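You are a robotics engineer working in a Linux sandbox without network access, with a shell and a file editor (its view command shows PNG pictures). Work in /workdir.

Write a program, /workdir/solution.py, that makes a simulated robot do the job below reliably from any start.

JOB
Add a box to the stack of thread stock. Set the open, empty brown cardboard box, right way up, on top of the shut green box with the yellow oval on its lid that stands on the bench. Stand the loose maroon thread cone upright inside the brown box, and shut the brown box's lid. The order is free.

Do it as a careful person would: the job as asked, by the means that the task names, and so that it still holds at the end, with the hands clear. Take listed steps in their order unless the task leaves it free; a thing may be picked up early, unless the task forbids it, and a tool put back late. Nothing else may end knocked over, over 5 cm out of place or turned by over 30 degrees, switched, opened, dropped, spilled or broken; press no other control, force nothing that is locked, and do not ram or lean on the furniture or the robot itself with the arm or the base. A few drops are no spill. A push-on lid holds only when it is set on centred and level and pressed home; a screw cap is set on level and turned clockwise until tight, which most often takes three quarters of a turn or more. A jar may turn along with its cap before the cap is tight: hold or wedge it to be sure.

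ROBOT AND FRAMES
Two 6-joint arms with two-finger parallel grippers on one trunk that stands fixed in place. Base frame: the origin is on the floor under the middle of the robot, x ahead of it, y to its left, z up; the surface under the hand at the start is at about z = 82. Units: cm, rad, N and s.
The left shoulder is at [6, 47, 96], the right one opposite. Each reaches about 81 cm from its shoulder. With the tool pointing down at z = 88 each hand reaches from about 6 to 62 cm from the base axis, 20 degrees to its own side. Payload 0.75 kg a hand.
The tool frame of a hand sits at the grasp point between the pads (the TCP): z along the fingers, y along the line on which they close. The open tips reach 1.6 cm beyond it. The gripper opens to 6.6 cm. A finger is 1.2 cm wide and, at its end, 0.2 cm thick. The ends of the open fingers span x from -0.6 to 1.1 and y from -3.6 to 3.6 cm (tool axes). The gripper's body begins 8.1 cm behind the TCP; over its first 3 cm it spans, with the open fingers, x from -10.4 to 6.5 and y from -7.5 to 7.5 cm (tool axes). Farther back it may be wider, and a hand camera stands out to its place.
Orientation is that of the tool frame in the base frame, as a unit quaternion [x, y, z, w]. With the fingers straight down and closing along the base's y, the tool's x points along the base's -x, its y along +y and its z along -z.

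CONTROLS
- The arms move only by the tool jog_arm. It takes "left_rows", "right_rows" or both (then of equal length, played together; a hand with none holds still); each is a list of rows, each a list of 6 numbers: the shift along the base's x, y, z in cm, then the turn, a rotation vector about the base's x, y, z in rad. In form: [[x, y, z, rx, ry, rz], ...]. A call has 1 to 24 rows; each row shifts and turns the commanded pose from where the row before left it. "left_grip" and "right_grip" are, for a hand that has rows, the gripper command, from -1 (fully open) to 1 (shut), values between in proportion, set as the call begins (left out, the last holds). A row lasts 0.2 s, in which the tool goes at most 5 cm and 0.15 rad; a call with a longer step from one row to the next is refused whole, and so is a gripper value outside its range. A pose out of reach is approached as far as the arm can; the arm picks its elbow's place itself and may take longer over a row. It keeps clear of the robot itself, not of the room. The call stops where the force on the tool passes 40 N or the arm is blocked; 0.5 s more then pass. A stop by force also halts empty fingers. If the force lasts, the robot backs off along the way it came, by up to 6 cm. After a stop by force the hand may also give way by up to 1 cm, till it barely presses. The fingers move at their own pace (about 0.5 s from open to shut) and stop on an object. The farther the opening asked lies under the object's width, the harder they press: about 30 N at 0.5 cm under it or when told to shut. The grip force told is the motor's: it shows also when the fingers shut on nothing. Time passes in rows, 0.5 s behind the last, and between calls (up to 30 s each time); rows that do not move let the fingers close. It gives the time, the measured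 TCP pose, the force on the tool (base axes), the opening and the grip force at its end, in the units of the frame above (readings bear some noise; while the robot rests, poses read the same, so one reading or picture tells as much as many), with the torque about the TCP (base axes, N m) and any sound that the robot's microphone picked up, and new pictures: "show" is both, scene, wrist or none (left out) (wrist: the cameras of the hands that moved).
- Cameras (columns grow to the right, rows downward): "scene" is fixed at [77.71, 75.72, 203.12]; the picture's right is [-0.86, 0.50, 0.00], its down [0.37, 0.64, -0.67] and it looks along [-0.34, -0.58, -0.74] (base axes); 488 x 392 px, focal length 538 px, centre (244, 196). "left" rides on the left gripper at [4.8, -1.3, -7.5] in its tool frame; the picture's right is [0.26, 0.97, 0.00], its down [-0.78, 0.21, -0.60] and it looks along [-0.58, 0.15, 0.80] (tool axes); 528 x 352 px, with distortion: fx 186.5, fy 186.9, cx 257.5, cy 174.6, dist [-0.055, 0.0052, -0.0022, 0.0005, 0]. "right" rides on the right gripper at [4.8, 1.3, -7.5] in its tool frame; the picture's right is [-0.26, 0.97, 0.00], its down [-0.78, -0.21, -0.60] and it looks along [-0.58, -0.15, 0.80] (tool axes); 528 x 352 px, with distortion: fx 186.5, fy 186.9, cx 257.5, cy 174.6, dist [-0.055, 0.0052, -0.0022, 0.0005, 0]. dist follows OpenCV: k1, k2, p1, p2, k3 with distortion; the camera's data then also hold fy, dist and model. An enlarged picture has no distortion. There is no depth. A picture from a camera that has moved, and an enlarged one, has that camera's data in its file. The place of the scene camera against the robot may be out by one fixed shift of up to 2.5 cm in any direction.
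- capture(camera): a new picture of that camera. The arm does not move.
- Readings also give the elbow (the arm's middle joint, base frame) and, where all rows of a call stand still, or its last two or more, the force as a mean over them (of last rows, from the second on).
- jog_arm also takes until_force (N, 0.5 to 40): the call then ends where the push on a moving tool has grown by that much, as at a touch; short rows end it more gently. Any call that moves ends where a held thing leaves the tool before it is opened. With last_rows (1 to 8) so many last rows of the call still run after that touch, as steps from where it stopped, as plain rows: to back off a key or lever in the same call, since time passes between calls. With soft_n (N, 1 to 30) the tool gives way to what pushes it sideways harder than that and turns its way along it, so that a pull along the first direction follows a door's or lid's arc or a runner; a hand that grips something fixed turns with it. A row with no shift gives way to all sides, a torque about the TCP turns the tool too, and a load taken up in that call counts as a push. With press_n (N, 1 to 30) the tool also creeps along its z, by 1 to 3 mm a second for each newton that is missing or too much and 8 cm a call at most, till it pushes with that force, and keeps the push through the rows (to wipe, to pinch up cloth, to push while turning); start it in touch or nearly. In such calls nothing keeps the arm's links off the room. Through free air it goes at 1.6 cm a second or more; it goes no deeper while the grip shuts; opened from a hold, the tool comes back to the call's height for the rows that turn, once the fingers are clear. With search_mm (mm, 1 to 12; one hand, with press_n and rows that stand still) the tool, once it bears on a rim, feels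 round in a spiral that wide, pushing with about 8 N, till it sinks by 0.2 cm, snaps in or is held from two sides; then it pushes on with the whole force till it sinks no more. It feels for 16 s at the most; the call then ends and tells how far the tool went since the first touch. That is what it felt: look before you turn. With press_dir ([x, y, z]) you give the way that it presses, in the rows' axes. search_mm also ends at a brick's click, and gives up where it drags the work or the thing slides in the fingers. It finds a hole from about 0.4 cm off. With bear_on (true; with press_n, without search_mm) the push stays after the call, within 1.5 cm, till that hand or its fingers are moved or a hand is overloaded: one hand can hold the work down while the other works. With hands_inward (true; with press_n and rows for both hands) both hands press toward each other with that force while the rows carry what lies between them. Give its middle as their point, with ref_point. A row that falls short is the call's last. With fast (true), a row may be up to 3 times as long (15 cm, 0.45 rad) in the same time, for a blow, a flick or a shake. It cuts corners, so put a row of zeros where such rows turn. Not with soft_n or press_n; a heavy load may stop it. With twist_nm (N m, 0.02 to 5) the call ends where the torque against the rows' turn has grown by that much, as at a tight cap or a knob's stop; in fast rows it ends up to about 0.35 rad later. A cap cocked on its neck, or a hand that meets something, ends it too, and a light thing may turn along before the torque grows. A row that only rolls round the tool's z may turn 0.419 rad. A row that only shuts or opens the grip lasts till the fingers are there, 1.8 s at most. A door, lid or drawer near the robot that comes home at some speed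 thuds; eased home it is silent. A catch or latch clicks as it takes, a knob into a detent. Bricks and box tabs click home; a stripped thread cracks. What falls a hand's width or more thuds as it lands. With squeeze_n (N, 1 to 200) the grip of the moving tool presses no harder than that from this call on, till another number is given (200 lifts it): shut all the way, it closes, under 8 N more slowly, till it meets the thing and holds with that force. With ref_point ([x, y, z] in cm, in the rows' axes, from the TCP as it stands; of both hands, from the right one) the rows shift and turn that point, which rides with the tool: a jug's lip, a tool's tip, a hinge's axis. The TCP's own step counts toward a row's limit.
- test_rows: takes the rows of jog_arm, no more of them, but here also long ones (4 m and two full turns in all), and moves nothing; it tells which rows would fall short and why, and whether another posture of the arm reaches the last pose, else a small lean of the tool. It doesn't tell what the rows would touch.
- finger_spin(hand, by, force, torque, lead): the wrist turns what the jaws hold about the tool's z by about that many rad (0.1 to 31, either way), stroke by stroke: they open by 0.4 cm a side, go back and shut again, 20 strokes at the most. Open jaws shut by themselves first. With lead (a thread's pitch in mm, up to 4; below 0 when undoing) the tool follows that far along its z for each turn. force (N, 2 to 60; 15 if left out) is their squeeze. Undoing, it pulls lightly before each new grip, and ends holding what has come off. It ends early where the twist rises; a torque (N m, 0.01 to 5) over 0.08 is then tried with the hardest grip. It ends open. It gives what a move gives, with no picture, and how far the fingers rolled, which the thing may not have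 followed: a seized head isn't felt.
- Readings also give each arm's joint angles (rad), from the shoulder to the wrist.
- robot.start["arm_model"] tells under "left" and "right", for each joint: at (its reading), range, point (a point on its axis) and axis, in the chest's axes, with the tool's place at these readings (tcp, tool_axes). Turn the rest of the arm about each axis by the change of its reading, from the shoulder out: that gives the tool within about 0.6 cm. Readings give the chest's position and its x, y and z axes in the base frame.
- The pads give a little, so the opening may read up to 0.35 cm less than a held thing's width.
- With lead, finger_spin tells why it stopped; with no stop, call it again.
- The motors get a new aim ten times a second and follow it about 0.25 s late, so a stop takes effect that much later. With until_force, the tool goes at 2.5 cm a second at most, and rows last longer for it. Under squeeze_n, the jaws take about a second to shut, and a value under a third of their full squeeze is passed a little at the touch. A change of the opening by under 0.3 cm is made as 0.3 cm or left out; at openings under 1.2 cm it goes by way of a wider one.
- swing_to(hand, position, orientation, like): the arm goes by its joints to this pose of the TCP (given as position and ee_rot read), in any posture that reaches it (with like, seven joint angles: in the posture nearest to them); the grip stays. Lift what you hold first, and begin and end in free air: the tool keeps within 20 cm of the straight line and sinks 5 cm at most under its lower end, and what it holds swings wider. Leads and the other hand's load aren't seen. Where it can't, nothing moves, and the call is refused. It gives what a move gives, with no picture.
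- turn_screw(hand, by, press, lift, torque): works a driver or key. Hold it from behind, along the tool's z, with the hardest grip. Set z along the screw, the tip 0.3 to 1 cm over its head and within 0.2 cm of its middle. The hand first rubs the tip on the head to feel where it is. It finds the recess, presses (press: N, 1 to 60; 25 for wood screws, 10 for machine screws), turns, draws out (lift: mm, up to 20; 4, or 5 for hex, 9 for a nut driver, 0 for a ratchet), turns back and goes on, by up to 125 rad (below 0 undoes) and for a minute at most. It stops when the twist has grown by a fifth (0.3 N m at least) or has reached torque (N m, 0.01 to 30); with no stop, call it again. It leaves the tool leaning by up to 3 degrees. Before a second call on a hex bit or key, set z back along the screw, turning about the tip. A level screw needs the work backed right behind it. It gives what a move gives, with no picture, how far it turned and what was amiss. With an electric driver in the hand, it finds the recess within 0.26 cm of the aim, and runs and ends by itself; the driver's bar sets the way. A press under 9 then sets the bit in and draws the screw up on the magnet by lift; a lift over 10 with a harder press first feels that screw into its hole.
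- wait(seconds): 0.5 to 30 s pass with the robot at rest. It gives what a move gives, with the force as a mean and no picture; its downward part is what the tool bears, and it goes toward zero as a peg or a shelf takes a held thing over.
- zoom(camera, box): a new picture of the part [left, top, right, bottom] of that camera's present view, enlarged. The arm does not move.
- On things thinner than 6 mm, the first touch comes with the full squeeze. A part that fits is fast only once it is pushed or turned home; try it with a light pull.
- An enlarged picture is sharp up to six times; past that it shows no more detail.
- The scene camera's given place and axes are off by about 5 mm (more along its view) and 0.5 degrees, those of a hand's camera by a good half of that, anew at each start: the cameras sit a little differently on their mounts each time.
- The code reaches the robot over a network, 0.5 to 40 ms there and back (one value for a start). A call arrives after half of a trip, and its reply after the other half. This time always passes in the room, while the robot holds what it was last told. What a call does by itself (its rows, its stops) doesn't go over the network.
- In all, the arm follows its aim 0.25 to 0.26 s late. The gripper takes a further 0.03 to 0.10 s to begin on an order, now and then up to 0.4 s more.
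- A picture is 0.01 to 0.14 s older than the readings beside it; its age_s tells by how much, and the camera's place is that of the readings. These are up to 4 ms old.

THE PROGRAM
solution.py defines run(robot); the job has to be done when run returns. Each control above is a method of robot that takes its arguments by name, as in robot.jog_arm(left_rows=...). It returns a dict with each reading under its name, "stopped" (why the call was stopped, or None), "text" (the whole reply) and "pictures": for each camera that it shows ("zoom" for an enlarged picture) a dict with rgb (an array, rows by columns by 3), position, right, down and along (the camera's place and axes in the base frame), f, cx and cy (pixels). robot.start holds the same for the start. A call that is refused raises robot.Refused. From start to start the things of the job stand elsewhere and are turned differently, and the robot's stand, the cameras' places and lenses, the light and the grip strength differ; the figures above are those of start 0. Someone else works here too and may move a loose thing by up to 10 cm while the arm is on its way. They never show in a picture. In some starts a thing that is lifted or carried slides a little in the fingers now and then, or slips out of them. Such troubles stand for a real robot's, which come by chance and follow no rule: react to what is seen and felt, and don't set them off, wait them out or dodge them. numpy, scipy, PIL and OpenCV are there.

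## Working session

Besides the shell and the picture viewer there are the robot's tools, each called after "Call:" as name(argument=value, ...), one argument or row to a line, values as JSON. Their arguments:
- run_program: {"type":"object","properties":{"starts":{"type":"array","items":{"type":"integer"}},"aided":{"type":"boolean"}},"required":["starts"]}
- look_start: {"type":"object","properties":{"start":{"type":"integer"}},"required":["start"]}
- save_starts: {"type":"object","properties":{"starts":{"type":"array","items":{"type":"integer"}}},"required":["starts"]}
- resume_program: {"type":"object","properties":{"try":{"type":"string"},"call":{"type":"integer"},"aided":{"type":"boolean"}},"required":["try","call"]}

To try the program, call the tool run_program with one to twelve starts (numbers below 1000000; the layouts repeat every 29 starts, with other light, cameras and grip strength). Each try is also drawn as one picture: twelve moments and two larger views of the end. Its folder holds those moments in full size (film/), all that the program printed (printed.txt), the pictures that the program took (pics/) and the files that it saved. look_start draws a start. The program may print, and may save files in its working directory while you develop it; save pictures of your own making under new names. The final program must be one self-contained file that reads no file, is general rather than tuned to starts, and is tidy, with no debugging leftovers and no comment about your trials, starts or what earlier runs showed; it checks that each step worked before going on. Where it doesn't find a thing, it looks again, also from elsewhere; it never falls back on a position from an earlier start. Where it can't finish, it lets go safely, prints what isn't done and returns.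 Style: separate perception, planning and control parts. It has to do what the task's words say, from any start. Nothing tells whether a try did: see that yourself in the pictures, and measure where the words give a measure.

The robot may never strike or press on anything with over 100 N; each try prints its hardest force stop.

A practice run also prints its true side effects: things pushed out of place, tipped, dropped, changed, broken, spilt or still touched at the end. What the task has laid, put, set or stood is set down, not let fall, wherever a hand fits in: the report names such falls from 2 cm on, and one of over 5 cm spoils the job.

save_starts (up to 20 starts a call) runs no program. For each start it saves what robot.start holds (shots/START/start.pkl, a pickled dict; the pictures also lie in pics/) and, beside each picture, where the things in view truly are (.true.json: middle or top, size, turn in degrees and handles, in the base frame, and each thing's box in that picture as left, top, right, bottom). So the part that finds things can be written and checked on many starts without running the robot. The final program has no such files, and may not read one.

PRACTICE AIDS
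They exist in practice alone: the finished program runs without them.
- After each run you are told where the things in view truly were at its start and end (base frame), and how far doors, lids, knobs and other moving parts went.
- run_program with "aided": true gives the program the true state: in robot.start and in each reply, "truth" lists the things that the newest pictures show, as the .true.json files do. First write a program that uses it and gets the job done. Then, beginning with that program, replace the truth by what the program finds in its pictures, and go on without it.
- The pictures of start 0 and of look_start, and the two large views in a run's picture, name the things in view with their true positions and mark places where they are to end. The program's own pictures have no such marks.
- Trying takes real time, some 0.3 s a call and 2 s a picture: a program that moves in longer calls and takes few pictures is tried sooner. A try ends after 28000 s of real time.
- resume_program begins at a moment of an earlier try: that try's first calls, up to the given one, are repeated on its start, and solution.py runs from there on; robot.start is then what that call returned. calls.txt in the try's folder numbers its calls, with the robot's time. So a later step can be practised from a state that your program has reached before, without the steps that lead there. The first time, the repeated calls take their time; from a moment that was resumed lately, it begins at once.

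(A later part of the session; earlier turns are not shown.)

```bash
cd /workdir; cat src/c_planning.py
```

```text
# ======================================================================================
# Planning
# ======================================================================================

Block = namedtuple('Block', 'pose half')
Transfer = namedtuple('Transfer', 'grasp goal')
Loading = namedtuple('Loading', 'place lean')

# Places on the green box, ever nearer to the left arm, where the brown box may stand to be filled.
LOADING_PLACES = ((0.0, -2.3), (0.0, -4.5), (0.0, -6.5), (-1.3, -7.5))
PINCH_HEIGHTS = (7.3, 8.3)
PINCH_OPENING = 4.2
CONE_RELEASE_OPENING = 4.5
CARRY_GAP = 4.5
ENTRY_RISE = 11.5
PLUMB_RISE = 3.0


def tool_rotation(azimuth, lean):
    """Fingers that lean from straight down toward an azimuth, the camera on the low side."""
    return about('z', azimuth) @ about('y', 180 - lean)


def blend(a, b, share):
    return Pose(a.p + share * (b.p - a.p), from_rotvec(share * to_rotvec(b.R @ a.R.T)) @ a.R)


def steps_between(a, b, length, radians):
    return int(np.ceil(max(norm(b.p - a.p) / length, norm(to_rotvec(b.R @ a.R.T)) / radians, 1e-3)))


def hand_balls(side, opening):
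    """The hand as balls in the tool frame: rows of x, y, z and radius."""
    cuts = np.vstack([np.linspace(a, b, 3, endpoint=False) for a, b in zip(FINGER[:-1], FINGER[1:])])
    balls = [(x, sign * (opening / 2 + y - 0.2), z, 0.2) for sign in (-1, 1)
             for z, x0, x1, y in cuts for x in (x0 + 0.2, x1 - 0.2)]
    balls += [(x, y, -9.35, 1.5) for y in np.linspace(-6.3, 6.3, 7) for x in (-0.6, 1.3)]
    balls += [(x, y, z, 2.0) for y in (-0.8, 0.8) for x, z in ((-7.5, -13.5), (-9.5, -12.6))]
    camera_y = -1.3 if side == 'left' else 1.3
    balls += [(5.4, camera_y, -8.3, 1.4), (3.5, camera_y, -9.0, 0.6), (-0.7, 0, -12.5, 3.0),
              (-5, 0, -13.5, 1.5), (0, 0, -16.5, 3.5), (0, 0, -20, 3.8)]
    return np.array(balls)


def cone_balls(hold):
    return np.array([[*hold([0, 0, z]), radius] for z, radius in ((1.6, 2.5), (4.5, 2.1), (7.0, 1.8))])


def brown_blocks(box, lid):
    """The walls of the brown box, and last its lid and the lid's flap."""
    x, y, z = BROWN - [WALL / 2, WALL / 2, 0]
    blocks = [Block(box @ Pose([sign * x, 0, z / 2]), [WALL / 2, BROWN[1], z / 2]) for sign in (-1, 1)]
    blocks += [Block(box @ Pose([0, sign * y, z / 2]), [BROWN[0], WALL / 2, z / 2]) for sign in (-1, 1)]
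    flap = box @ lid_frame(lid)
    return blocks + [Block(flap @ Pose([LID_LENGTH / 2, 0, 0]), [6.1, 10.1, 0.2]),
                     Block(flap @ Pose([LID_LENGTH - 0.4, 0, -0.8]), [0.3, 9.8, 0.8])]


def solid_block(pose, size):
    return Block(pose @ Pose([0, 0, size[2] / 2]), size * [1, 1, 0.5])


BENCH = Block(Pose([0, 0, BENCH_Z - 5]), [200, 200, 5])


def gap(centres, radii, blocks):
    """The least distance between some balls and some blocks."""
    least = np.inf
    for pose, half in blocks:
        out = np.abs((centres - pose.p) @ pose.R) - half
        least = min(least, (norm(np.maximum(out, 0)) + np.minimum(out.max(1), 0) - radii).min())
    return least


class Reach:
    """What one arm can reach, and the room that it takes up."""

    EASY, LIMIT, UTMOST = 52.0, 57.0, 58.2      # from shoulder to wrist

    def __init__(self, side, start):
        model = start['arm_model'][side]
        chest = Pose(start['chest position'], np.array(start['chest axes'], float).T)
        self.side = side
        self.shoulder, elbow, wrist = chest(model['point'])[[1, 3, 5]]
        self.upper, self.fore = norm(elbow - self.shoulder), norm(wrist - elbow)
        self.hand = norm(chest(model['tcp']) - wrist)

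    def wrist(self, tool):
        return tool.p - self.hand * tool.R[:, 2]

    def stretch(self, tool):
        return norm(self.wrist(tool) - self.shoulder)

    def outward(self, point):
        return unit((point - self.shoulder) * [1, 1, 0])

    def elbow(self, wrist):
        line = wrist - self.shoulder
        length = np.clip(norm(line), 5.0, self.upper + self.fore - 0.1)
        rise = np.arcsin(unit(line)[2]) + np.arccos(
            (self.upper ** 2 + length ** 2 - self.fore ** 2) / (2 * self.upper * length))
        return self.shoulder + self.upper * (np.cos(rise) * self.outward(wrist) + np.sin(rise) * UP)

    def strain(self, tool):
        """0 for an easy pose; over 1 where the arm is stretched or a joint is near its end."""
        wrist = self.wrist(tool)
        forearm = unit(wrist - self.elbow(wrist))
        out = self.outward(wrist)
        level = np.array([-out[1], out[0], 0.0])
        bend_axis = unit(np.cross(forearm, tool.R[:, 2]))
        bend, twist, roll = np.arccos(np.clip(
            [forearm @ tool.R[:, 2], level @ bend_axis, bend_axis @ tool.R[:, 1]], -1, 1))
        stretch = norm(wrist - self.shoulder)
        return max(0.0, (stretch - self.EASY) / (self.LIMIT - self.EASY), (26 - stretch) / 6,
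                   (bend - 1.95) / 0.2, (0.5 - bend) / 0.25, (twist - 1.5) / 0.5, (roll - 2.5) / 0.35,
                   (0.3 - out[0]) / 0.5)

    def drawn_in(self, tool, limit=LIMIT):
        """The pose, shifted level toward the shoulder as far as the reach demands."""
        line = self.wrist(tool) - self.shoulder
        excess = np.hypot(line[0], line[1]) - np.sqrt(max(limit ** 2 - line[2] ** 2, 100.0))
        return tool.shifted(-max(excess, 0.0) * self.outward(self.wrist(tool)))

    def leaned_out(self, tool, limit=LIMIT):
        """The pose, turned about its grasp point as far as the reach demands."""
        axis = unit(np.cross(tool.R[:, 2], tool.p - self.shoulder))
        for angle in np.radians(np.arange(0, 41)):
            pose = Pose(tool.p, from_rotvec(angle * axis) @ tool.R)
            if self.stretch(pose) <= limit:
                break
        return pose

    def balls(self, tool, carried):
        """Centres and radii of the given balls on the tool, and of the arm."""
        wrist = self.wrist(tool)
        elbow = self.elbow(wrist)
        arm = np.vstack([np.linspace(wrist, elbow, 11)[1:], np.linspace(elbow, self.shoulder, 7)])
        return np.vstack([tool(carried[:, :3]), arm]), np.r_[carried[:, 3], np.full(len(arm), 3.2)]

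    def clearance(self, tools, carried, blocks):
        centres, radii = zip(*(self.balls(tool, carried) for tool in tools))
        return gap(np.vstack(centres), np.concatenate(radii), blocks)

    def blocks(self, tool):
        """The hand, with room for a load, and the forearm, as obstacles for the other arm."""
        wrist = self.wrist(tool)
        forearm = wrist - self.elbow(wrist)
        return [Block(tool @ Pose([-2, 0, -14.5]), [9, 7.5, 7]), Block(tool @ Pose([0, 0, -2]), [3, 5.5, 5.5]),
                Block(Pose(wrist - forearm / 2, turn_between(UP, unit(forearm))), [4, 4, self.fore / 2 + 4])]

    def facing_out(self, azimuth, distance, z, lean=0.0):
        spot = self.shoulder * [1, 1, 0] + about('z', azimuth) @ [distance, 0, z]
        return Pose(spot, tool_rotation(azimuth, lean))


def route(reach, start, goal, carried, blocks, detours=()):
    """Waypoints to the goal: straight, over the top or by a detour, whichever keeps clearest."""
    def lifted(pose, z):
        return reach.drawn_in(pose.raised(max(z - pose.p[2], 0)), reach.LIMIT - 1)

    def cost(waypoints):
        total = len(waypoints)
        for a, b in zip([start] + waypoints, waypoints):
            count = steps_between(a, b, 2.0, 0.12)
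            for share in np.arange(1, count + 1) / count:
                tool = reach.drawn_in(blend(a, b, share), reach.UTMOST)
                room = reach.clearance([tool], carried, blocks)
                total += 0.3 + max(4 - room, 0) ** 3 + 20 * max(reach.strain(tool) - 1, 0)
        return total

    home = reach.facing_out(heading(goal.p - reach.shoulder), 26, BENCH_Z + 31, 15)
    options = [[goal]] + [list(detour) + [goal] for detour in detours]
    for z in BENCH_Z + np.array([19, 27, 33, 39]):
        options += [[lifted(start, z), goal], [lifted(goal, z), goal],
                    [lifted(start, z), lifted(goal, z), goal],
                    [lifted(start, z), home, lifted(goal, z), goal]]
    return min(options, key=cost)


def viewing_poses(reach, spot, azimuths):
    """Poses high over the bench from which the hand's camera takes in the place round a spot."""
    poses = []
    for azimuth in azimuths:
        place = spot * [1, 1, 0] + about('z', azimuth) @ [-13, 0, BENCH_Z + 30]
        poses.append(reach.drawn_in(Pose(place, tool_rotation(azimuth, 18)), reach.EASY + 2))
    return [pose for pose in poses if reach.strain(pose) < 1]


def pinch_viewpoint(reach, pinch, blocks):
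    """A pose above and behind a pinch from which the whole box is seen."""
    azimuth = heading(np.cross(pinch.R[:, 1], UP))
    place = pinch.p + about('z', azimuth) @ [-9, 0, 13]
    balls = hand_balls(reach.side, FULL_OPEN)
    for _ in range(8):
        pose = reach.drawn_in(Pose(place, tool_rotation(azimuth, 28)), reach.LIMIT - 1)
        if reach.clearance([pose], balls, blocks) > 3.5:
            break
        place = place + 1.5 * UP
    return pose


def pinch_standoff(reach, pinch):
    """A pose just short of a pinch, with the camera still clear of the box's rim."""
    slant = pinch.R[:, 2] * [1, 1, 0]
    return reach.drawn_in(pinch.raised(6.5).shifted(-unit(slant) * max(16 * norm(slant) - 6.5, 0)), reach.UTMOST)


def parking_pose(reach, eye, sights):
    """A resting pose in which the arm hides least of the given points from the eye."""
    outward = 1 if reach.side == 'left' else -1
    lines = np.vstack([np.linspace(point, eye, 40) for point in sights])

    def merit(tool):
        centres, radii = reach.balls(tool, hand_balls(reach.side, FULL_OPEN))
        return min((norm(centres[:, None] - lines) - radii[:, None]).min(), 6.0)

    return max((reach.facing_out(outward * azimuth, distance, BENCH_Z + 30)
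                for azimuth in (0, 15, 30) for distance in (24, 19)), key=merit)


def stack_pose(green, place=(0.0, 0.0)):
    """Where the brown box goes: in line with the green box, its hinge toward the left arm."""
    yaw = 270 + wrap(green.yaw - 270, 180)
    return standing(*green.p[:2], green.p[2] + GREEN[2], yaw) @ Pose([*place, 0])


def wall_grasps(side, lid):
    """Pinches on the brown box's walls that clear its lid, each with its drawback."""
    options = []
    for lean, z in itertools.product(range(-10, 61, 5), PINCH_HEIGHTS):
        shallow = 0.6 * (z - PINCH_HEIGHTS[0])
        for end, x in itertools.product((-1, 1), (-2.7, -2.0, -1.3, -0.6, 0.8)):
            spot = [x, end * (BROWN[1] - WALL / 2), z]
            options.append((Pose(spot, tool_rotation(180, lean)), shallow + 0.12 * abs(x + 0.7)))
        for azimuth, y in itertools.product((-90, 90), (-3, 0, 3)):
            spot = [BROWN[0] - WALL / 2, y, z]
            options.append((Pose(spot, tool_rotation(azimuth, lean)), shallow + 0.1 * abs(y)))
    balls = hand_balls(side, PINCH_OPENING)
    blocks = brown_blocks(Pose([0, 0, 0]), lid)
    grasps = []
    for grasp, drawback in options:
        centres = grasp(balls[:, :3])
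        lid_room, wall_room = (gap(centres, balls[:, 3], part) for part in (blocks[4:], blocks[:4]))
        if lid_room > 1.5 and wall_room > 0.35:
            grasps.append((grasp, drawback + 0.2 * max(3.5 - lid_room, 0) + 0.5 * max(1.5 - wall_room, 0)))
    return grasps


def plan_transfer(reach, box, lid, green, goal):
    """How to pinch the brown box and where to take it: to the goal on the green box or, if no single
    grasp reaches both places, first to a handier place on the bench."""
    grasps = wall_grasps(reach.side, lid)
    drawbacks = np.array([drawback for _, drawback in grasps])
    balls = hand_balls(reach.side, PINCH_OPENING)
    blocks = [solid_block(green, GREEN)]

    def costs(pose):
        values = []
        for grasp, _ in grasps:
            tool = pose @ grasp
            strain = max(reach.strain(tool), reach.strain(tool.raised(CARRY_GAP - 1)))
            room = reach.clearance([tool], balls, blocks) if strain < 1.5 else 0.0
            values.append(strain ** 2 + 30 * max(strain - 1, 0) + 3 * max(2 - room, 0) ** 2)
        return np.array(values)

    here, there = costs(box) + drawbacks, costs(goal)
    best = np.argmin(here + there)
    plans = [((here + there)[best], Transfer(grasps[best][0], goal))]
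    if plans[0][0] > 2.5:
        for x, y, yaw in itertools.product((0, 4), (-24, -29), range(160, 281, 20)):
            rest = standing(green.p[0] + x, green.p[1] + y, BENCH_Z, yaw)
            between = costs(rest)
            best = np.argmin(here + between)
            total = 2.0 + (here + between)[best] + (between + drawbacks + there).min()
            plans.append((total, Transfer(grasps[best][0], rest)))
    return min(plans, key=lambda plan: plan[0])[1]


def carry_waypoints(reach, start, end):
    """Tool poses that lift a load, draw it toward the arm if it goes high, and take it over the end."""
    top = start.raised(max(end.p[2] + CARRY_GAP - start.p[2], 2.5))
    if top.p[2] - start.p[2] > 8:
        top = reach.drawn_in(top.shifted(-3 * reach.outward(top.p)), reach.LIMIT - 3)
    return [start.raised(2.5), reach.drawn_in(top), Pose([*end.p[:2], top.p[2]], end.R)]


def cone_hold(lean, height=GRIP_HEIGHT):
    """The cone in the tool frame when the fingertips, with this lean, meet its axis at this height.
    As the cone tapers, only the tips touch it."""
    R = tool_rotation(0, lean)
    return Pose(height * UP - R @ TIP, R).inverse()


def room_inside(reach, tool, balls, blocks):
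    """The room that the hand has in the brown box. The face of the lid may be leaned on a little,
    as the hinge gives way."""
    centres = tool(balls[:, :3])
    hard, soft = gap(centres, balls[:, 3], blocks[:4] + blocks[5:]), gap(centres, balls[:, 3], blocks[4:5])
    return min(hard, 0.8 + 0.6 * soft) - 1.5 * max(reach.strain(tool) - 0.9, 0) + 2 * min(hard - 0.3, 0)


def roomiest(reach, tool, balls, blocks, turn, rises=(0,)):
    """The pose with most room, also when raised, of those nudged by about a cm on the level and
    by about so many degrees."""
    def nudged(v):
        return Pose(tool.p + np.r_[v[:2], 0], from_rotvec(np.radians(turn) * v[2:]) @ tool.R)

    def cost(v):
        poses = [nudged(v).raised(rise) for rise in rises]
        room = min(room_inside(reach, pose, balls, blocks) for pose in poses)
        return -min(room, 2.5) + 10 * max(reach.strain(poses[-1]) - 1, 0) + 0.15 * v @ v + 0.3 * (v @ v) ** 2

    v = np.zeros(5)
    for size in (0.7, 0.3):
        simplex = v + np.vstack([np.zeros(5), size * np.eye(5)])
        v = minimize(cost, v, method='Nelder-Mead', options={'initial_simplex': simplex, 'maxfev': 200}).x
    return nudged(v)


def loaded_hand(side, hold):
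    return np.vstack([hand_balls(side, CONE_RELEASE_OPENING), cone_balls(hold)])


def best_spot(reach, box, lid, hold):
    """The tool pose with most room in which the held cone stands in the box, and that room."""
    balls, blocks = loaded_hand(reach.side, hold), brown_blocks(box, lid)
    tools = [box @ standing(x, y, WALL, turn) @ hold.inverse()
             for x, y, turn in itertools.product((0.5, 1.2, 1.9, 2.6), (-3, -1.5, 0), range(10, 71, 10))]
    rooms = [room_inside(reach, tool, balls, blocks) if reach.strain(tool) < 1.6 else -9 for tool in tools]
    return tools[np.argmax(rooms)], max(rooms)


def plan_loading(reach, green, doubt):
    """Where the box is to stand on the green box while it is filled, and how to lean the hand that
    holds the cone. A place near the middle is best, as long as it leaves the hand room, even if
    the green box is so much farther off than it seems."""
    def merit(loading):
        box = stack_pose(green, loading.place).shifted(doubt * reach.outward(green.p))
        room = best_spot(reach, box, LID_OPEN, cone_hold(loading.lean))[1]
        return min(room, 0.9) - 0.05 * norm(loading.place) + 0.15 * loading.place[0]

    return max(map(Loading._make, itertools.product(LOADING_PLACES, range(10, 36, 5))), key=merit)


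def entry_path(reach, box, lid, hold):
    """Tool poses from above the box down to where the held cone stands in it; None if out of reach.
    The last stretch is plumb, so that the opened fingers can go back along it past the cone."""
    balls, blocks = loaded_hand(reach.side, hold), brown_blocks(box, lid)
    bottom = roomiest(reach, best_spot(reach, box, lid, hold)[0], balls, blocks, 2.5, (0, PLUMB_RISE))
    poses = [bottom, bottom.raised(PLUMB_RISE)]
    for _ in range(5):
        poses.append(roomiest(reach, poses[-1].raised((ENTRY_RISE - PLUMB_RISE) / 5), balls, blocks, 4.0))
    fits = all(reach.stretch(pose) < Reach.UTMOST and room_inside(reach, pose, balls, blocks) > -1 for pose in poses)
    return poses[::-1] if fits else None


def doorstep(reach, box, above):
    """A pose just outside the box's near end, from which the hand comes in past the lid."""
    x, _, z = box.inverse()(above.p)
    return reach.leaned_out(Pose(box([x + 1, -BROWN[1] - 7, z + 1]), above.R))


def around_lid(box, start, goal):
    """Detours that lead round the near end of the open lid."""
    corners = [[(-15, -21, 20)], [(-15, -21, 20), (-3, -21, 20)], [(-7, -21, 20)], [(-5, -20, 24), (-15, -19, 22)]]
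    return [[Pose(box(corner), blend(start, goal, (k + 1) / (len(way) + 1)).R) for k, corner in enumerate(way)]
            for way in corners]


def awkwardness(reach, tools, balls, blocks):
    """The cost of passing through some poses: for straining the arm and for coming close to things."""
    strain = max(reach.strain(tool) for tool in tools)
    room = reach.clearance(tools, balls, blocks)
    return strain ** 2 + 30 * max(strain - 1, 0) + max(3 - room, 0) ** 2 + 30 * max(0.8 - room, 0)


def plan_standing(reach, start, hold, spot, blocks):
    """The tool pose that stands the held cone on a spot, when coming from the start; and its cost."""
    balls = hand_balls(reach.side, FULL_OPEN)

    def cost(tool):
        way = [blend(start.raised(8), tool.raised(8), share) for share in (0.25, 0.5, 0.75, 1)]
        return (awkwardness(reach, way + [tool, tool.backed(7)], balls, blocks)
                + 0.3 * norm(to_rotvec(tool.R @ start.R.T)))

    tool = min((standing(*spot, yaw) @ hold.inverse() for yaw in range(0, 360, 15)), key=cost)
    return tool, cost(tool)


def plan_cone_grasp(reach, cone, loading, spot, blocks):
    """A tool pose on the cone: if it stands, as the loading asks; if it lies, such that it can be
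    stood up on the spot."""
    balls = hand_balls(reach.side, FULL_OPEN)
    if cone.tilt < 45:
        foot, ahead = cone(GRIP_HEIGHT * UP) - GRIP_HEIGHT * UP, heading(cone.p - reach.shoulder)
        options = [(standing(*foot, ahead + turn) @ cone_hold(loading.lean + change).inverse(),
                    abs(turn) / 100 + drawback)
                   for change, drawback in ((0, 0), (7, 3), (-7, 6)) for turn in range(-90, 91, 10)]
    else:
        cone = lying(*middle(cone)[:2], middle(cone)[2] - 1.9, heading(cone.R[:, 2]))
        grasps = [cone_hold(lean, 3.8).inverse().shifted([0.3, 0, 0]) @ Pose([0, 0, 0], about('z', roll))
                  for lean in range(30, 101, 10) for roll in (0, 180)]
        options = [(cone @ grasp, plan_standing(reach, cone @ grasp, grasp.inverse(), spot, blocks)[1])
                   for grasp in grasps]
        balls = balls[balls[:, 2] < -2.5]

    def cost(option):
        tool, drawback = option
        return drawback + awkwardness(reach, [tool, tool.backed(3), tool.backed(7), tool.raised(5)], balls, blocks)

    return min(options, key=cost)[0]


def lookouts(reach, box, lid, spot, blocks):
    """Poses from which a hand's camera looks into the brown box, each with the share that it
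    sees of a cone standing on the spot."""
    shape, balls = brown_shape(lid), hand_balls(reach.side, FULL_OPEN)
    cone = box.inverse()(spot) + np.linspace(0.5, CONE_HEIGHT, 12)[:, None, None] * UP + 2 * circle(6)
    ahead = heading(spot - reach.shoulder)
    options = []
    for turn, lean, gaze, distance in itertools.product(range(-60, 61, 15), range(0, 41, 8), (4, 16), (19, 23, 27)):
        R = tool_rotation(ahead + turn, lean)
        eye = spot + 5 * UP - distance * R @ about('y', -gaze)[:, 2]
        tool = Pose(eye - R @ CAMERA, R)
        if reach.strain(tool) < 1 and reach.clearance([tool], balls, blocks) > 2.5:
            share = shape.visible(cone.reshape(-1, 3), box.inverse()(eye)).mean()
            options.append((share - 0.01 * distance + 0.004 * (lean + gaze), tool))
    return options


def plan_push(reach, box, goal, wall, blocks):
    """The tool poses in which the open fingertips stand off, touch, and have pushed to its goal,
    a wall of the brown box that is given by its outward normal; and their cost."""
    balls = hand_balls(reach.side, FULL_OPEN)

    def poses(lean):
        R = tool_rotation(heading(-wall), lean)
        touch = Pose(wall * BROWN + 4.5 * UP - R @ TIP, R)
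        return box @ touch.shifted(6 * wall + 3 * UP), box @ touch, goal @ touch

    def cost(lean):
        return awkwardness(reach, poses(lean), balls, blocks) + abs(lean - 50) / 40

    lean = min(range(35, 76, 5), key=cost)
    return poses(lean), cost(lean)


def backstop_pose(box):
    """Open fingertips against the box's front wall, which keep it from tipping under the lid."""
    R = box.R @ tool_rotation(180, 60)
    return Pose(box([BROWN[0] + 0.1, -2, 7.0]) - 1.6 * R[:, 2], R)


def plan_lid_sweep(reach, box, lid):
    """Poses of the shut fingers whose tips push the lid over from behind, down to the rim.
    The tips slide toward the hinge on the way, so that their drag holds the box down."""
    body = hand_balls(reach.side, 0.0)
    body = body[body[:, 2] < -2]
    angles = np.r_[np.arange(lid + 22, 14, -9.0), 12.0]

    def poses(y, turn, last_lean):
        tools = []
        for angle in angles:
            R = box.R @ tool_rotation(turn, np.interp(angle, [30, 100], [last_lean, 62]))
            tip = (box @ lid_frame(angle))([np.interp(angle, [20, 50, 115], [9.5, 8.3, 9.8]), y, 0.5])
            tools.append(Pose(tip - 1.6 * R[:, 2], R))
        return tools

    def cost(option):
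        tools = poses(*option)
        strain = max(reach.strain(tool) for tool in tools)
        room = min(reach.clearance([tool], body, brown_blocks(box, min(angle, lid)))
                   for tool, angle in zip(tools[::3], angles[::3]))
        y, turn, last_lean = option
        return (strain ** 2 + 30 * max(strain - 1, 0) + max(1.2 - room, 0) * 5
                + abs(y) / 10 + abs(turn) / 60 + abs(last_lean - 40) / 40)

    return poses(*min(itertools.product((-1, -3), (0, 15, 30), (40, 47, 54, 60)), key=cost))
```

```bash
cd /workdir; cat src/b_perception.py; cat dev/sum.sh dev/build.py dev/trace.py dev/ed.py
```

```text
# ======================================================================================
# Perception
# ======================================================================================

Fit = namedtuple('Fit', 'pose score seen surprise swing', defaults=[0.0, np.eye(3)])


def sample(image, uv):
    """Bilinear samples of an image at pixel places of any shape."""
    flat = uv.reshape(-1, 2).astype(np.float32)
    count = len(flat)
    flat = np.resize(flat, (-(-count // 1024), 1024, 2))
    values = cv2.remap(image, flat, None, cv2.INTER_LINEAR, borderMode=cv2.BORDER_CONSTANT)
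    return values.reshape((-1,) + image.shape[2:])[:count].reshape(uv.shape[:-1] + image.shape[2:])


def circle(count):
    angles = np.linspace(0, 2 * np.pi, count + 1)
    return np.stack([np.cos(angles), np.sin(angles), 0 * angles], 1)


def rectangle(half_x, half_y):
    return np.array([[1, 1, 0], [-1, 1, 0], [-1, -1, 0], [1, -1, 0], [1, 1, 0]]) * [half_x, half_y, 0]


class View:
    """A picture, its camera, and the part of it that the robot does not hide."""

    def __init__(self, picture, correction=Pose([0, 0, 0])):
        self.rgb = np.asarray(picture['rgb'])
        self.origin = correction(picture['position'])
        self.axes = unit(np.array([picture[key] for key in ('right', 'down', 'along')], float))
        self.axes = self.axes @ correction.R.T
        self.focal = np.array([picture['f'], picture.get('fy', picture['f'])], float)
        self.centre = np.array([picture['cx'], picture['cy']], float) - 0.5
        self.dist = picture.get('dist')
        self.size = np.array(self.rgb.shape[1::-1])
        self.free = np.zeros(self.rgb.shape[:2], np.float32)
        self.free[2:-2, 2:-2] = 1
        log = np.log(cv2.GaussianBlur(self.rgb.astype(np.float32), (0, 0), 0.7) + 12)
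        self.light = log.mean(2)
        self.red = log[..., 0] - log[..., 1]
        self.yellow = log[..., 1] - log[..., 2]
        self.fields = {}

    def project(self, points):
        local = (points - self.origin) @ self.axes.T
        depth = np.maximum(local[..., 2], 0.35 * norm(local) + 1e-6)
        x, y = local[..., 0] / depth, local[..., 1] / depth
        if self.dist is not None:
            k1, k2, p1, p2, k3 = self.dist
            r2 = x * x + y * y
            gain = 1 + r2 * (k1 + r2 * (k2 + r2 * k3))
            x, y = (x * gain + 2 * p1 * x * y + p2 * (r2 + 2 * x * x),
                    y * gain + p1 * (r2 + 2 * y * y) + 2 * p2 * x * y)
        return np.stack([x, y], -1) * self.focal + self.centre

    def scale(self, point):
        """Pixels per cm at a point."""
        return self.focal[0] / np.maximum(norm(point - self.origin), 3.0)

    def typical(self, image):
        return np.median(image[self.free > 0]) if self.free.any() else np.median(image)

    def hide(self, points, margin=4):
        """Leave out the part of the picture that the hull of these points covers."""
        hull = cv2.convexHull(np.round(self.project(points)).astype(np.int32))
        cv2.fillConvexPoly(self.free, hull, 0)
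        cv2.polylines(self.free, [hull], True, 0, 2 * margin + 1)

    def hide_box(self, pose, size, behind):
        """Leave out a box that stands between the camera and a place behind it."""
        if norm(pose.p - self.origin) < norm(behind - self.origin):
            self.hide(pose(np.array(list(itertools.product((-1, 1), (-1, 1), (0.05, 1)))) * size), 0)

    def hide_balls(self, centres, radii):
        for centre, uv, radius in zip(centres, self.project(centres), radii):
            cv2.circle(self.free, (int(uv[0]), int(uv[1])), int(radius * self.scale(centre)), 0, -1)

    def edges(self, blur):
        """Edge direction (as a doubled angle) times a saturating strength, for each pixel."""
        blur = round(2 * max(blur, 0.5)) / 2
        if blur not in self.fields:
            if 'sharp' not in self.fields:
                image = np.dstack([self.light, 3 * self.red, 2 * self.yellow])
                gx, gy = (cv2.Scharr(cv2.GaussianBlur(image, (0, 0), 0.6), -1, dx, 1 - dx) / 32
                          for dx in (1, 0))
                tensor = cv2.GaussianBlur(np.dstack([(gx * gx - gy * gy).sum(2), 2 * (gx * gy).sum(2),
                                                     (gx * gx + gy * gy).sum(2)]), (0, 0), 0.8)
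                floor = 5 * self.typical(tensor[..., 2]) + 1e-5
                self.fields['sharp'] = tensor[..., :2] / (tensor[..., 2:] + floor)
            field = self.fields['sharp'] * self.free[..., None]
            self.fields[blur] = cv2.GaussianBlur(field, (0, 0), blur) if blur > 0.5 else field
        return self.fields[blur]


class Shape:
    """Edges of a thing as short strokes, and the flat panels that can hide them."""

    slack = 0.25    # how far real edges stray from the model's
    doubt = 20      # strokes counted as missed, so that a few lucky ones do not make a fit

    def __init__(self, brown=False):
        self.brown = brown
        self.points, self.tangents, self.panels = np.zeros((0, 3)), np.zeros((0, 3)), []

    def add_curve(self, points):
        self.points = np.vstack([self.points, (points[1:] + points[:-1]) / 2])
        self.tangents = np.vstack([self.tangents, unit(np.diff(points, axis=0))])

    def add_lines(self, corners):
        for a, b in zip(corners[:-1], corners[1:]):
            self.add_curve(np.linspace(a, b, int(np.ceil(norm(np.subtract(b, a)))) + 1))

    def add_panel(self, corner, side_a, side_b):
        sides = np.array([side_a, side_b, unit(np.cross(side_a, side_b))], float)
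        self.panels.append((np.array(corner, float), np.linalg.inv(sides)))

    def add_walls(self, half_x, half_y, height):
        ring = rectangle(half_x, half_y)
        for a, b in zip(ring[:-1], ring[1:]):
            self.add_panel(a, b - a, height * UP)

    def add_corners(self, half_x, half_y, bottom, top):
        """The edges of a box, but for those round its top."""
        ring = rectangle(half_x, half_y)
        self.add_lines(ring + bottom * UP)
        for corner in ring[:-1]:
            self.add_lines([corner + bottom * UP, corner + top * UP])

    def visible(self, points, eye):
        """Which of these points are seen from the eye; both are in the thing's frame."""
        clear = np.ones(len(points), bool)
        for corner, to_panel in self.panels:
            a, b = (points - corner) @ to_panel, (eye - corner) @ to_panel
            crossing = (a[:, 2] * b[2] < 0) & (np.abs(a[:, 2]) > 0.05)
            hit = a + (b - a) * (a[:, 2] / (a[:, 2] - b[2] + 1e-12))[:, None]
            clear &= ~(crossing & (np.abs(hit[:, :2] - 0.5) < 0.5).all(1))
        return clear

    def screens(self, spot, eye):
        """The corners of each panel that has the spot on one side and the eye on the other."""
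        return [corner + (rectangle(0.5, 0.5) + [0.5, 0.5, 0]) @ np.linalg.inv(to_panel)
                for corner, to_panel in self.panels if np.prod(([spot, eye] - corner) @ to_panel[:, 2]) < 0]

    def strokes(self, eye):
        keep = self.visible(self.points, eye)
        return self.points[keep], self.tangents[keep]


def brown_shape(lid):
    shape = Shape(brown=True)
    x, y, z = BROWN
    shape.add_walls(x - WALL / 2, y - WALL / 2, z)
    shape.add_corners(x + 0.05, y + 0.05, 0, z)
    shape.add_corners(x - WALL, y - WALL, WALL, z)
    frame, half = lid_frame(lid), y + 0.15
    corners = frame([[0, -half, 0.15], [LID_LENGTH, -half, 0.15], [LID_LENGTH, half, 0.15], [0, half, 0.15]])
    shape.add_panel(corners[0], corners[1] - corners[0], corners[3] - corners[0])
    if lid < LID_AJAR:
        shape.add_lines(corners[[0, 1, 2, 3, 0]])
        return shape
    shape.add_lines(rectangle(x - 0.1, y - 0.05) + (z + 0.1) * UP)
    clear_of_rim = 0.6 / (LID_LENGTH * np.sin(np.radians(min(lid, 90))))
    ends = corners[[0, 3]] + clear_of_rim * (corners[[1, 2]] - corners[[0, 3]])
    shape.add_lines([ends[0], corners[1], corners[2], ends[1]])
    flap = frame(FLAP * [[1, -1, 0], [1, -1, 1], [1, 1, 1], [1, 1, 0]])
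    shape.add_panel(flap[0], flap[1] - flap[0], flap[3] - flap[0])
    if lid > 14:
        shape.add_lines(flap)
    return shape


def green_shape():
    shape = Shape()
    x, y, z = GREEN
    shape.add_walls(x, y, z)
    shape.add_corners(x, y, 0, z)
    shape.add_lines(rectangle(x, y) + z * UP)
    shape.add_panel([-x, -y, z], [2 * x, 0, 0], [0, 2 * y, 0])
    shape.add_curve(circle(48) * [4.05, 8.55, 0] + z * UP)
    for side in (-x, x):
        shape.add_curve(circle(48)[:, ::-1] * [0, 8.4, 3.7] + [side, 0, 5.8])
    return shape


class ConeShape:
    """The cone's outline and rims, which depend on where it is seen from."""

    slack = 0.08
    doubt = 10
    brown = False

    def strokes(self, eye):
        shape = Shape()
        ring = circle(20) @ about('z', heading(eye)).T
        far = np.hypot(eye[0], eye[1])
        (z0, r0), (z1, r1), (z2, r2), (z3, r3), (z4, r4) = CONE_PROFILE
        slope = (r1 - r2) / (z2 - z1)
        limb = np.degrees(np.arccos(np.clip((r1 - slope * (eye[2] - z1)) / max(far, 1e-6), -1, 1)))
        for angle in (limb, -limb):
            out = about('z', heading(eye) + angle)[:, 0]
            shape.add_curve(np.linspace(r1 * out + z1 * UP, r2 * out + z2 * UP, 13))
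        near = int(np.clip(limb / 18, 2, 8))
        near_arc = np.vstack([ring[-near - 1:-1], ring[:near + 1]])
        far_arc = ring[near + 1:-near - 1]
        shape.add_curve(near_arc * r0 + z0 * UP)
        shape.add_curve(near_arc * r1 + z1 * UP)
        shape.add_curve(far_arc * r2 + z2 * UP)
        shape.add_curve(near_arc[::2] * r3 + z3 * UP)
        shape.add_curve(ring * (r4 - 0.1) + z4 * UP)
        return shape.points, shape.tangents


def cone_hull():
    return np.vstack([circle(12) * radius + z * UP for z, radius in CONE_PROFILE])


def hide_fingers(view, tool, opening):
    for side in (-1, 1):
        cuts = np.array([[[x, side * (opening / 2 + y), z] for x in (x0, x1) for y in (0, y1)]
                         for z, x0, x1, y1 in FINGER])
        for pair in zip(cuts[:-1], cuts[1:]):
            view.hide(tool(np.vstack(pair)), 7)


def stroke_pixels(view, points, tangents):
    """Where strokes lie in the picture, and their normals there."""
    uv = view.project(points)
    along = unit(view.project(points + 0.1 * tangents) - uv)
    return uv, along[..., ::-1] * [-1, 1]


def edge_response(field, uv, normals):
    value = sample(field, uv)
    nx, ny = normals[..., 0], normals[..., 1]
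    return value[..., 0] * (nx * nx - ny * ny) + value[..., 1] * 2 * nx * ny


def mount_error(view, tool, opening):
    """By how much a hand's camera sees things shifted, in the tool frame, as the fingertips tell."""
    shape = Shape()
    for side, (a, b) in itertools.product((-1, 1), FINGERTIP):
        shape.add_curve((np.linspace(a, b, 7) + [0, opening / 2, 0]) * [1, side, 1])
    shifts = np.array(list(itertools.product(np.arange(-1, 1.01, 0.07), repeat=3)))
    uv, normals = stroke_pixels(view, tool(shape.points + shifts[:, None]), shape.tangents @ tool.R.T)
    scores = edge_response(view.edges(0), uv, normals).mean(1) - 0.03 * norm(shifts) ** 2
    if scores.max() < 0.55:
        return np.zeros(3)
    return np.average(shifts, 0, np.exp((scores - scores.max()) / 0.01))


def grid(centre, radius, step):
    ticks = np.arange(-radius, radius + step / 2, step)
    return centre + np.stack(np.meshgrid(ticks, ticks, [0.0], indexing='ij'), -1)[:, :, 0]


def best_peaks(scores, count, width=3):
    peaks = np.argwhere(scores == maximum_filter(scores, width, mode='nearest'))
    return peaks[np.argsort(-scores[tuple(peaks.T)])[:count]]


def grid_search(view, shape, guess, radius, turns, count):
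    """The most promising poses that the guess can be slid and turned to on its level."""
    step = max(radius / 20, 2.5 * shape.slack, 0.4)
    centre = guess.p
    places = grid(centre, radius, step)[:, :, None]
    rotations = [about('z', turn) @ guess.R for turn in turns]
    field = view.edges(0.6 * step * view.scale(centre))
    scores = []
    for R in rotations:
        points, tangents = shape.strokes((view.origin - centre) @ R)
        uv, normals = stroke_pixels(view, places + points[::2] @ R.T, tangents[::2] @ R.T)
        scores.append(edge_response(field, uv, normals).sum(-1) / np.sqrt(uv.shape[-2]))
    return [Pose(places[i, j, 0], rotations[k]) for k, i, j in best_peaks(np.array(scores), count)]


class Belief:
    """Where a thing is expected, and by how much it may seem off: in place, height and bearing,
    and by a swing about a pivot, as when the hand that bears the camera or the thing is skewed."""

    def __init__(self, pose, place, bearing, height=0.05, swing=0.5, pivot=None):
        self.pose, self.place, self.bearing = pose, place, bearing
        lever = np.zeros(3) if pivot is None else pose.p - pivot
        self.swings = np.hstack([np.cross(np.eye(3), lever), np.eye(3)])
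        self.swing = np.radians(swing)
        own = np.r_[place, place, height, np.radians([0.2, 0.2, bearing])]
        self.arguments = height, swing, pivot
        self.stiffness = np.linalg.inv(np.diag(own ** 2) + self.swing ** 2 * self.swings.T @ self.swings)

    def moved(self, pose, place=None, bearing=None):
        return Belief(pose, place or self.place, bearing or self.bearing, *self.arguments)

    def offset(self, pose):
        return np.r_[pose.p - self.pose.p, to_rotvec(pose.R @ self.pose.R.T)]

    def surprise(self, pose):
        return float(self.offset(pose) @ self.stiffness @ self.offset(pose))

    def swing_shown(self, pose):
        """The likeliest swing, given that the thing appears in this pose."""
        return from_rotvec(self.swing ** 2 * self.swings @ self.stiffness @ self.offset(pose))


def merit(fit):
    return fit.score - 0.004 * fit.surprise


def refine(view, shape, pose, belief):
    """Pull a pose onto the picture's edges, as far as the belief lets it go."""
    field = view.edges(0)
    for reach in np.geomspace(5 * shape.slack, 0.8 * shape.slack, 14):
        points, tangents = shape.strokes(pose.inverse()(view.origin))
        points = pose(points)
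        uv, normals = stroke_pixels(view, points, tangents @ pose.R.T)
        scale = view.scale(points)
        width = np.maximum(reach * scale, 1.2)
        steps = np.linspace(-2.5, 2.5, 41)
        offsets = steps * width[:, None]
        profile = edge_response(field, uv[:, None] + offsets[..., None] * normals[:, None], normals[:, None])
        weight = np.maximum(profile, 0) ** 3 * np.exp(-0.5 * steps ** 2)
        pull = (weight * offsets).sum(1) / (weight.sum(1) + 1e-9)
        trust = weight.max(1) / (weight.max(1) + 0.1) / ((1 + 2 * shape.slack * scale) ** 2 + 0.1 * width ** 2)
        moves = [np.broadcast_to(axis, points.shape) for axis in np.eye(3)]
        moves += [np.cross(axis, points - pose.p) for axis in np.eye(3)]
        slope = np.stack([((view.project(points + 0.01 * move) - uv) * normals).sum(1) / 0.01
                          for move in moves], 1)
        step = np.linalg.solve(slope.T * trust @ slope + belief.stiffness,
                               slope.T @ (trust * pull) - belief.stiffness @ belief.offset(pose))
        pose = Pose(pose.p + step[:3], from_rotvec(step[3:]) @ pose.R)
    return judge(view, shape, pose)._replace(surprise=belief.surprise(pose), swing=belief.swing_shown(pose))


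def judge(view, shape, pose):
    """How well the edges in view bear a pose out, and how many cm of edge are in view."""
    points, tangents = shape.strokes(pose.inverse()(view.origin))
    points = pose(points)
    uv, normals = stroke_pixels(view, points, tangents @ pose.R.T)
    free = sample(view.free, uv) > 0.9
    offsets = np.linspace(-1, 1, 7) * np.maximum(shape.slack * view.scale(points), 1.0)[:, None]
    profile = edge_response(view.edges(0), uv[:, None] + offsets[..., None] * normals[:, None],
                            normals[:, None])
    return Fit(pose, float(profile.max(1)[free].sum() / (free.sum() + shape.doubt)), int(free.sum()))


def maroon_contrast(view, places, R):
    """How much more maroon than its surroundings a cone's body would be, at each place."""
    maroon = np.minimum(view.red - view.yellow, 2 * view.red + 0.1)
    maroon = np.maximum(maroon - view.typical(maroon), 0)
    layers = np.dstack([maroon * view.free, view.free])
    axis = places[..., None, :] + np.linspace(1.5, 6, 7)[:, None] * R[:, 2]
    across = unit(np.cross(R[:, 2], view.origin - axis))
    front = np.cross(across, R[:, 2])

    def mean(offsets, forward):
        total = sum(sample(layers, view.project(axis + offset * across + forward * front)).mean(-2)
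                    for offset in offsets) / len(offsets)
        return total[..., 0] / np.maximum(total[..., 1], 0.5)

    return mean((-1.2, -0.6, 0.0, 0.6, 1.2), 1.3) - mean((-3.8, -3.0, 3.0, 3.8), 0.0)


def looks_green(view, pose):
    """Whether most of a brown box's outline would be filled with green."""
    ticks = np.linspace(-0.8, 0.8, 5)
    uv = view.project(pose(np.array(list(itertools.product(ticks, ticks, (0.2, 0.5, 0.8)))) * BROWN))
    red = sample(view.red, uv)[sample(view.free, uv) > 0.9]
    return len(red) > 20 and np.percentile(red, 35) < view.typical(view.red) - 0.13


def locate(view, shape, belief, radius=0.0, turn=0, count=6):
    """The best fit of a shape. With a radius the thing may lie anywhere within it and within
    that turn; without, it keeps to the belief."""
    seeds = [belief.pose] + grid_search(view, shape, belief.pose, radius or 1.5 + 2 * belief.place,
                                        np.arange(-(turn or 6), (turn or 6) + 1, 6), count)
    fits = [refine(view, shape, seed, belief.moved(seed, 4, 10) if radius else belief) for seed in seeds]
    return max((fit._replace(score=0.0) if shape.brown and looks_green(view, fit.pose) else fit
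                for fit in fits), key=merit)


def lid_angle(view, pose, expected):
    """The brown box's lid angle: the expected one, unless clearly more edges bear out another.
    A shut box has no edge that an open one lacks, so it is only taken for shut if it should be."""
    def support(angle):
        fit = judge(view, brown_shape(angle), pose)
        return fit.score * (fit.seen + Shape.doubt) - 0.4 * fit.seen - min(abs(angle - expected), 10)
    return float(max([expected, *np.arange(LID_AJAR, 181, 2)], key=support))


def locate_cone(view, belief, radius, turns=(0,)):
    """The best fit of the cone, by outline and colour, near a standing or lying guess."""
    places = grid(belief.pose.p, radius, 0.6)
    rotations = [about('z', turn) @ belief.pose.R for turn in turns]
    contrast = np.array([maroon_contrast(view, places, R) for R in rotations])
    best = Fit(belief.pose, 0.0, 0)
    for k, i, j in best_peaks(contrast, 2 + len(turns) // 4, (3, 7, 7)):
        if contrast[k, i, j] < 0.08:
            break
        seed = belief.moved(Pose(places[i, j], rotations[k]))
        fit = locate(view, ConeShape(), seed, 2.4, 12 if len(turns) > 1 else 0, 4)
        colour = min(maroon_contrast(view, fit.pose.p, fit.pose.R) / 0.2, 1.0)
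        if fit.score * colour > best.score:
            best = fit._replace(score=float(fit.score * colour))
    return best
#!/bin/bash
# usage: sum.sh RUN  -> one-glance summary
for d in /workdir/runs/$1_start*; do echo "== $(basename $d): $(grep -E '^ *[0-9]+ [a-z]' $d/trace.txt | awk '{print $2}' | grep -v END | sed 's/survey//;s/align_scene//;s/take_/t/;s/put_/p/;s/look_inside/look/;s/square_up/sq/;s/shut_lid/lid/' | tr '\n' ' ')"; grep -E "SETBACK|SOUND|Traceback|Error|END" $d/trace.txt | cut -c1-130; done
import sys,glob
s=''.join(open(f).read() for f in sorted(glob.glob('/workdir/src/*.py')))
for f in sys.argv[1:]: s+='\n'+open(f).read()
open('/workdir/solution.py','w').write(s)
compile(s,'solution','exec'); print(len(s.splitlines()),'lines')
# ---- dev tracing
import pickle as _pk, time as _tm, traceback as _tb
_run=run
def run(robot):
    np.set_printoptions(precision=1,suppress=True,linewidth=200)
    F=open('trace.txt','w'); REC=[]; S={'n':0,'truth':{},'clock':0,'calls':0,'tilt':0}
    def log(*a): print('%3d'%(S['calls']),*a,file=F,flush=True)
    def note(T):
        for t in T or []:
            if t['name']=='old empty box': S['truth']['B']=t; S['tilt']=max(S['tilt'],t['tilt'])
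            if t['name']=='Tajuleem box of red thread': S['truth']['G']=t
            if t['name']=='thread cone' and max(t['size'])<9: S['truth']['C']=t
            if t['name']=='lid' and 'B' in S['truth'] and abs(norm(np.subtract(t['pivot'],S['truth']['B']['centre']))-7.8)<.25: S['truth']['L']=t
    def tr(k):
        t=S['truth'].get(k)
        return '' if t is None else '%s*%s y%.0f t%s'%(k,np.array(t['centre']),t['yaw'],t['tilt'])
    def rel():
        T=S['truth']; o=''
        if 'B' in T and 'G' in T:
            B,G=(standing(*T[k]['centre'],T[k]['yaw']) for k in 'BG'); G=standing(*G.p,270+wrap(G.yaw-270,180))
            o+='B/G%s y%.0f t%d'%(G.inverse()(B.p)-[0,0,10.9],wrap(B.yaw-G.yaw),T['B']['tilt'])
            if 'C' in T: o+=' C/B%s t%d'%(B.inverse()(T['C']['centre']),T['C']['tilt'])
            if 'L' in T: o+=' L%.0f'%T['L']['now']
        return o
    class Proxy:
        start=robot.start; Refused=robot.Refused
        def __getattr__(s,name):
            f=getattr(robot,name)
            def g(**k):
                before=rel()
                r=f(**k); S['calls']+=1; S['clock']=r.get('clock',S['clock']); note(r.get('truth'))
                if r.get('pictures'): S['pic']=list(r['pictures'].values())[0]
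                if name=='jog_arm':
                    h='left' if 'left_rows' in k else 'right'
                    print(S['calls'],'%.0fs'%S['clock'],h,len(k[h+'_rows']),np.array(r[h+'_position']),np.array(r[h+'_force']),r[h+'_width'],r['stopped'] or '',rel(),file=J,flush=True)
                    if h+'_grip' in k: log('  grip',h,'%.2f'%k[h+'_grip'],'->',r[h+'_width'],*(('|',before,'=>',rel()) if before!=rel() else ()))
                    if r['stopped']: log('  STOPPED',r['stopped'])
                    snd=[l for l in r['text'].splitlines() if 'heard' in l.lower()]
                    if snd: log('  SOUND',snd)
                return r
            return g
    J=open('jogs.txt','w'); note(robot.start.get('truth'))
    def record(view,shape,fit,kind,guess,extra=''):
        S['kind']=kind
        im=np.clip(view.rgb*1.3,0,255).astype(np.uint8); m=view.free==0; im[m]=im[m]//2+np.array([0,0,50],np.uint8)
        P,T=shape.strokes(fit.pose.inverse()(view.origin))
        for a,b in zip(view.project(fit.pose(P-.2*T)),view.project(fit.pose(P+.2*T))):
            if np.abs(a).max()<2000: cv2.line(im,tuple((a*16).astype(int)),tuple((b*16).astype(int)),(0,255,255),1,cv2.LINE_AA,4)
        S['n']+=1
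        cv2.putText(im,'%d %s %.2f'%(S['n'],kind,fit.score),(4,16),0,.55,(255,255,0),2)
        cv2.imwrite('fit%02d.jpg'%S['n'],im[...,::-1])
        REC.append(dict(n=S['n'],kind=kind,phase=S.get('phase'),pic=S['pic'],origin=view.origin,axes=view.axes,free=view.free>0,guess=(guess.p,guess.R),fit=(fit.pose.p,fit.pose.R,fit.score),truth=dict(S['truth'])))
        mid={'B':4.85,'G':5.7,'C':4.35}[kind]; t=S['truth'].get(kind)
        err='' if t is None else 'err%s y%.0f t*%s'%(fit.pose([0,0,mid])-t['centre'],0 if kind=='C' else wrap(fit.pose.yaw-t['yaw'],180 if kind=='G' else 360),t['tilt'])
        log('  fit%02d'%S['n'],kind,'scene' if view.dist is None else 'wrist','%.2f/%d s%.0f'%(fit.score,fit.seen,fit.surprise),'t%.1f'%fit.pose.tilt,'d%s'%(fit.pose.p-guess.p),err or (fit.pose.p,round(fit.pose.yaw)),extra)
    G=globals()
    otrack=Eyes.track; osweep=Eyes.sweep; oloc=G['locate']
    def loc(view,shape,belief,radius=0.0,*a,**k):
        fit=oloc(view,shape,belief,radius,*a,**k)
        if not radius: S['near']=fit
        return fit
    G['locate']=loc
    def track(self,view,shape,belief,*a,**k):
        S['in']=1; S['far']=None; fit=otrack(self,view,shape,belief,*a,**k); S['in']=0; n,f=S['near'],S['far']
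        record(view,shape,fit or n,'B' if shape.brown else 'G',belief.pose,('REJECTED ' if fit is None else '')+('FAR near%.2f'%n.score if fit is not None and fit is f else 'far%.2f@%.0f'%(merit(f),norm(f.pose.p-n.pose.p)) if f and norm(f.pose.p-n.pose.p)>1.5 else '')); return fit
    Eyes.track=track
    def sweep(view,shape,belief,*a,**k):
        S['far']=fit=osweep(view,shape,belief,*a,**k)
        if not S.get('in'): record(view,shape,fit,'B' if shape.brown else 'G',belief.pose,'sweep')
        return fit
    Eyes.sweep=staticmethod(sweep)
    ouns=Eyes.unskew
    def uns(arm,fit):
        p=ouns(arm,fit); k=S['kind']; t=S['truth'].get(k)
        if t: log('      ->',arm.side,'err',p([0,0,{'B':4.85,'G':5.7}[k]])-t['centre'],'y%.0f'%wrap(p.yaw-t['yaw'],180),'skew',np.degrees(to_rotvec(arm.skew)))
        return p
    Eyes.unskew=staticmethod(uns)
    ocone=G['locate_cone']
    def lc(view,belief,*a,**k):
        fit=ocone(view,belief,*a,**k); record(view,ConeShape(),fit,'C',belief.pose); return fit
    G['locate_cone']=lc
    ocreep=Arm.creep
    def creep(self,w,*a,**k):
        b=self.bias.copy(); S['drift']=0; S['b0']=b
        try: return ocreep(self,w,*a,**k)
        finally:
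            if S['drift']>1.5: log('  creep drift %.1f'%S['drift'],self.bias[:3]-b[:3])
    Arm.creep=creep
    olearn=Arm.learn
    def learn(self,*a):
        olearn(self,*a); S['drift']=max(S.get('drift',0),norm((self.bias-S.get('b0',self.bias))[:3]))
    Arm.learn=learn
    oins=G['entry_path']
    def ins(reach,box,lid,hold):
        r=oins(reach,box,lid,hold)
        if r:
            q=box.inverse()@r[-1]@hold; b=loaded_hand('left',hold); bl=brown_blocks(box,lid)
            log('  plan spot',q.p[:2],'turn %.0f lean %.0f'%(q.yaw,np.degrees(np.arccos(-r[-1].R[2,2]))),'room',np.array([room_inside(reach,p,b,bl) for p in r]))
        return r
    G['entry_path']=ins
    opl=G['plan_loading']
    def pl(*a):
        r=opl(*a); log('  loading',tuple(r)); return r
    G['plan_loading']=pl
    def wrapm(cls,name,after=None):
        o=getattr(cls,name)
        def m(self,*a,**k):
            if not after: log(name,rel(),'maxtilt %d'%S['tilt']); S['tilt']=0; S['phase']=name
            try: r=o(self,*a,**k)
            except Setback as e:
                if not getattr(e,'logged',0): log('SETBACK',e); e.logged=1
                raise
            if after: log(' ',name,after(self,r,a))
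            return r
        m.__name__=name; setattr(cls,name,m)
    for n in [n for n in vars(Job) if n.split('_')[0] in('survey','take','put','shut','recover','right','stand','nudge','give','turn','open','square','let','lower','align') or n=='look_inside']: wrapm(Job,n)
    wrapm(Job,'refresh',lambda s,r,a:'lid %.0f off %s yaw %.0f'%(s.lid,s.green.inverse()(s.box.p),wrap(s.box.yaw-s.green.yaw,180)))
    wrapm(Job,'check_cone',lambda s,r,a:'tip %s W%.2f lean %.0f'%(s.cone_hold.inverse()(TIP),s.left.opening,np.degrees(np.arccos(-s.cone_hold.R[2,2]))))
    wrapm(Arm,'set_down',lambda s,r,a:'%s at %.1f stretch %.1f lean %.0f'%(r,s.tool.p[2]-a[0].p[2],s.reach.stretch(s.tool),np.degrees(np.arccos(-s.tool.R[2,2]))))
    t0=_tm.process_time()
    try: _run(Proxy())
    except Exception: log(_tb.format_exc()); raise
    finally:
        log('END',rel(),'maxtilt %d cpu %.0f'%(S['tilt'],_tm.process_time()-t0)); _pk.dump(REC,open('rec.pkl','wb'))
A,B,E,C,D,J=['/workdir/src/'+n+'.py' for n in('a_head','b_perception','bb_eyes','c_planning','d_control','e_job')]
def sub(path,old,new,count=1):
    s=open(path).read(); assert old in s,(path,old[:70]); open(path,'w').write(s.replace(old,new,count))
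def between(path,a,b,new):
    s=open(path).read(); i=s.index(a); j=s.index(b,i) if b else len(s); open(path,'w').write(s[:i]+new+s[j:])
```

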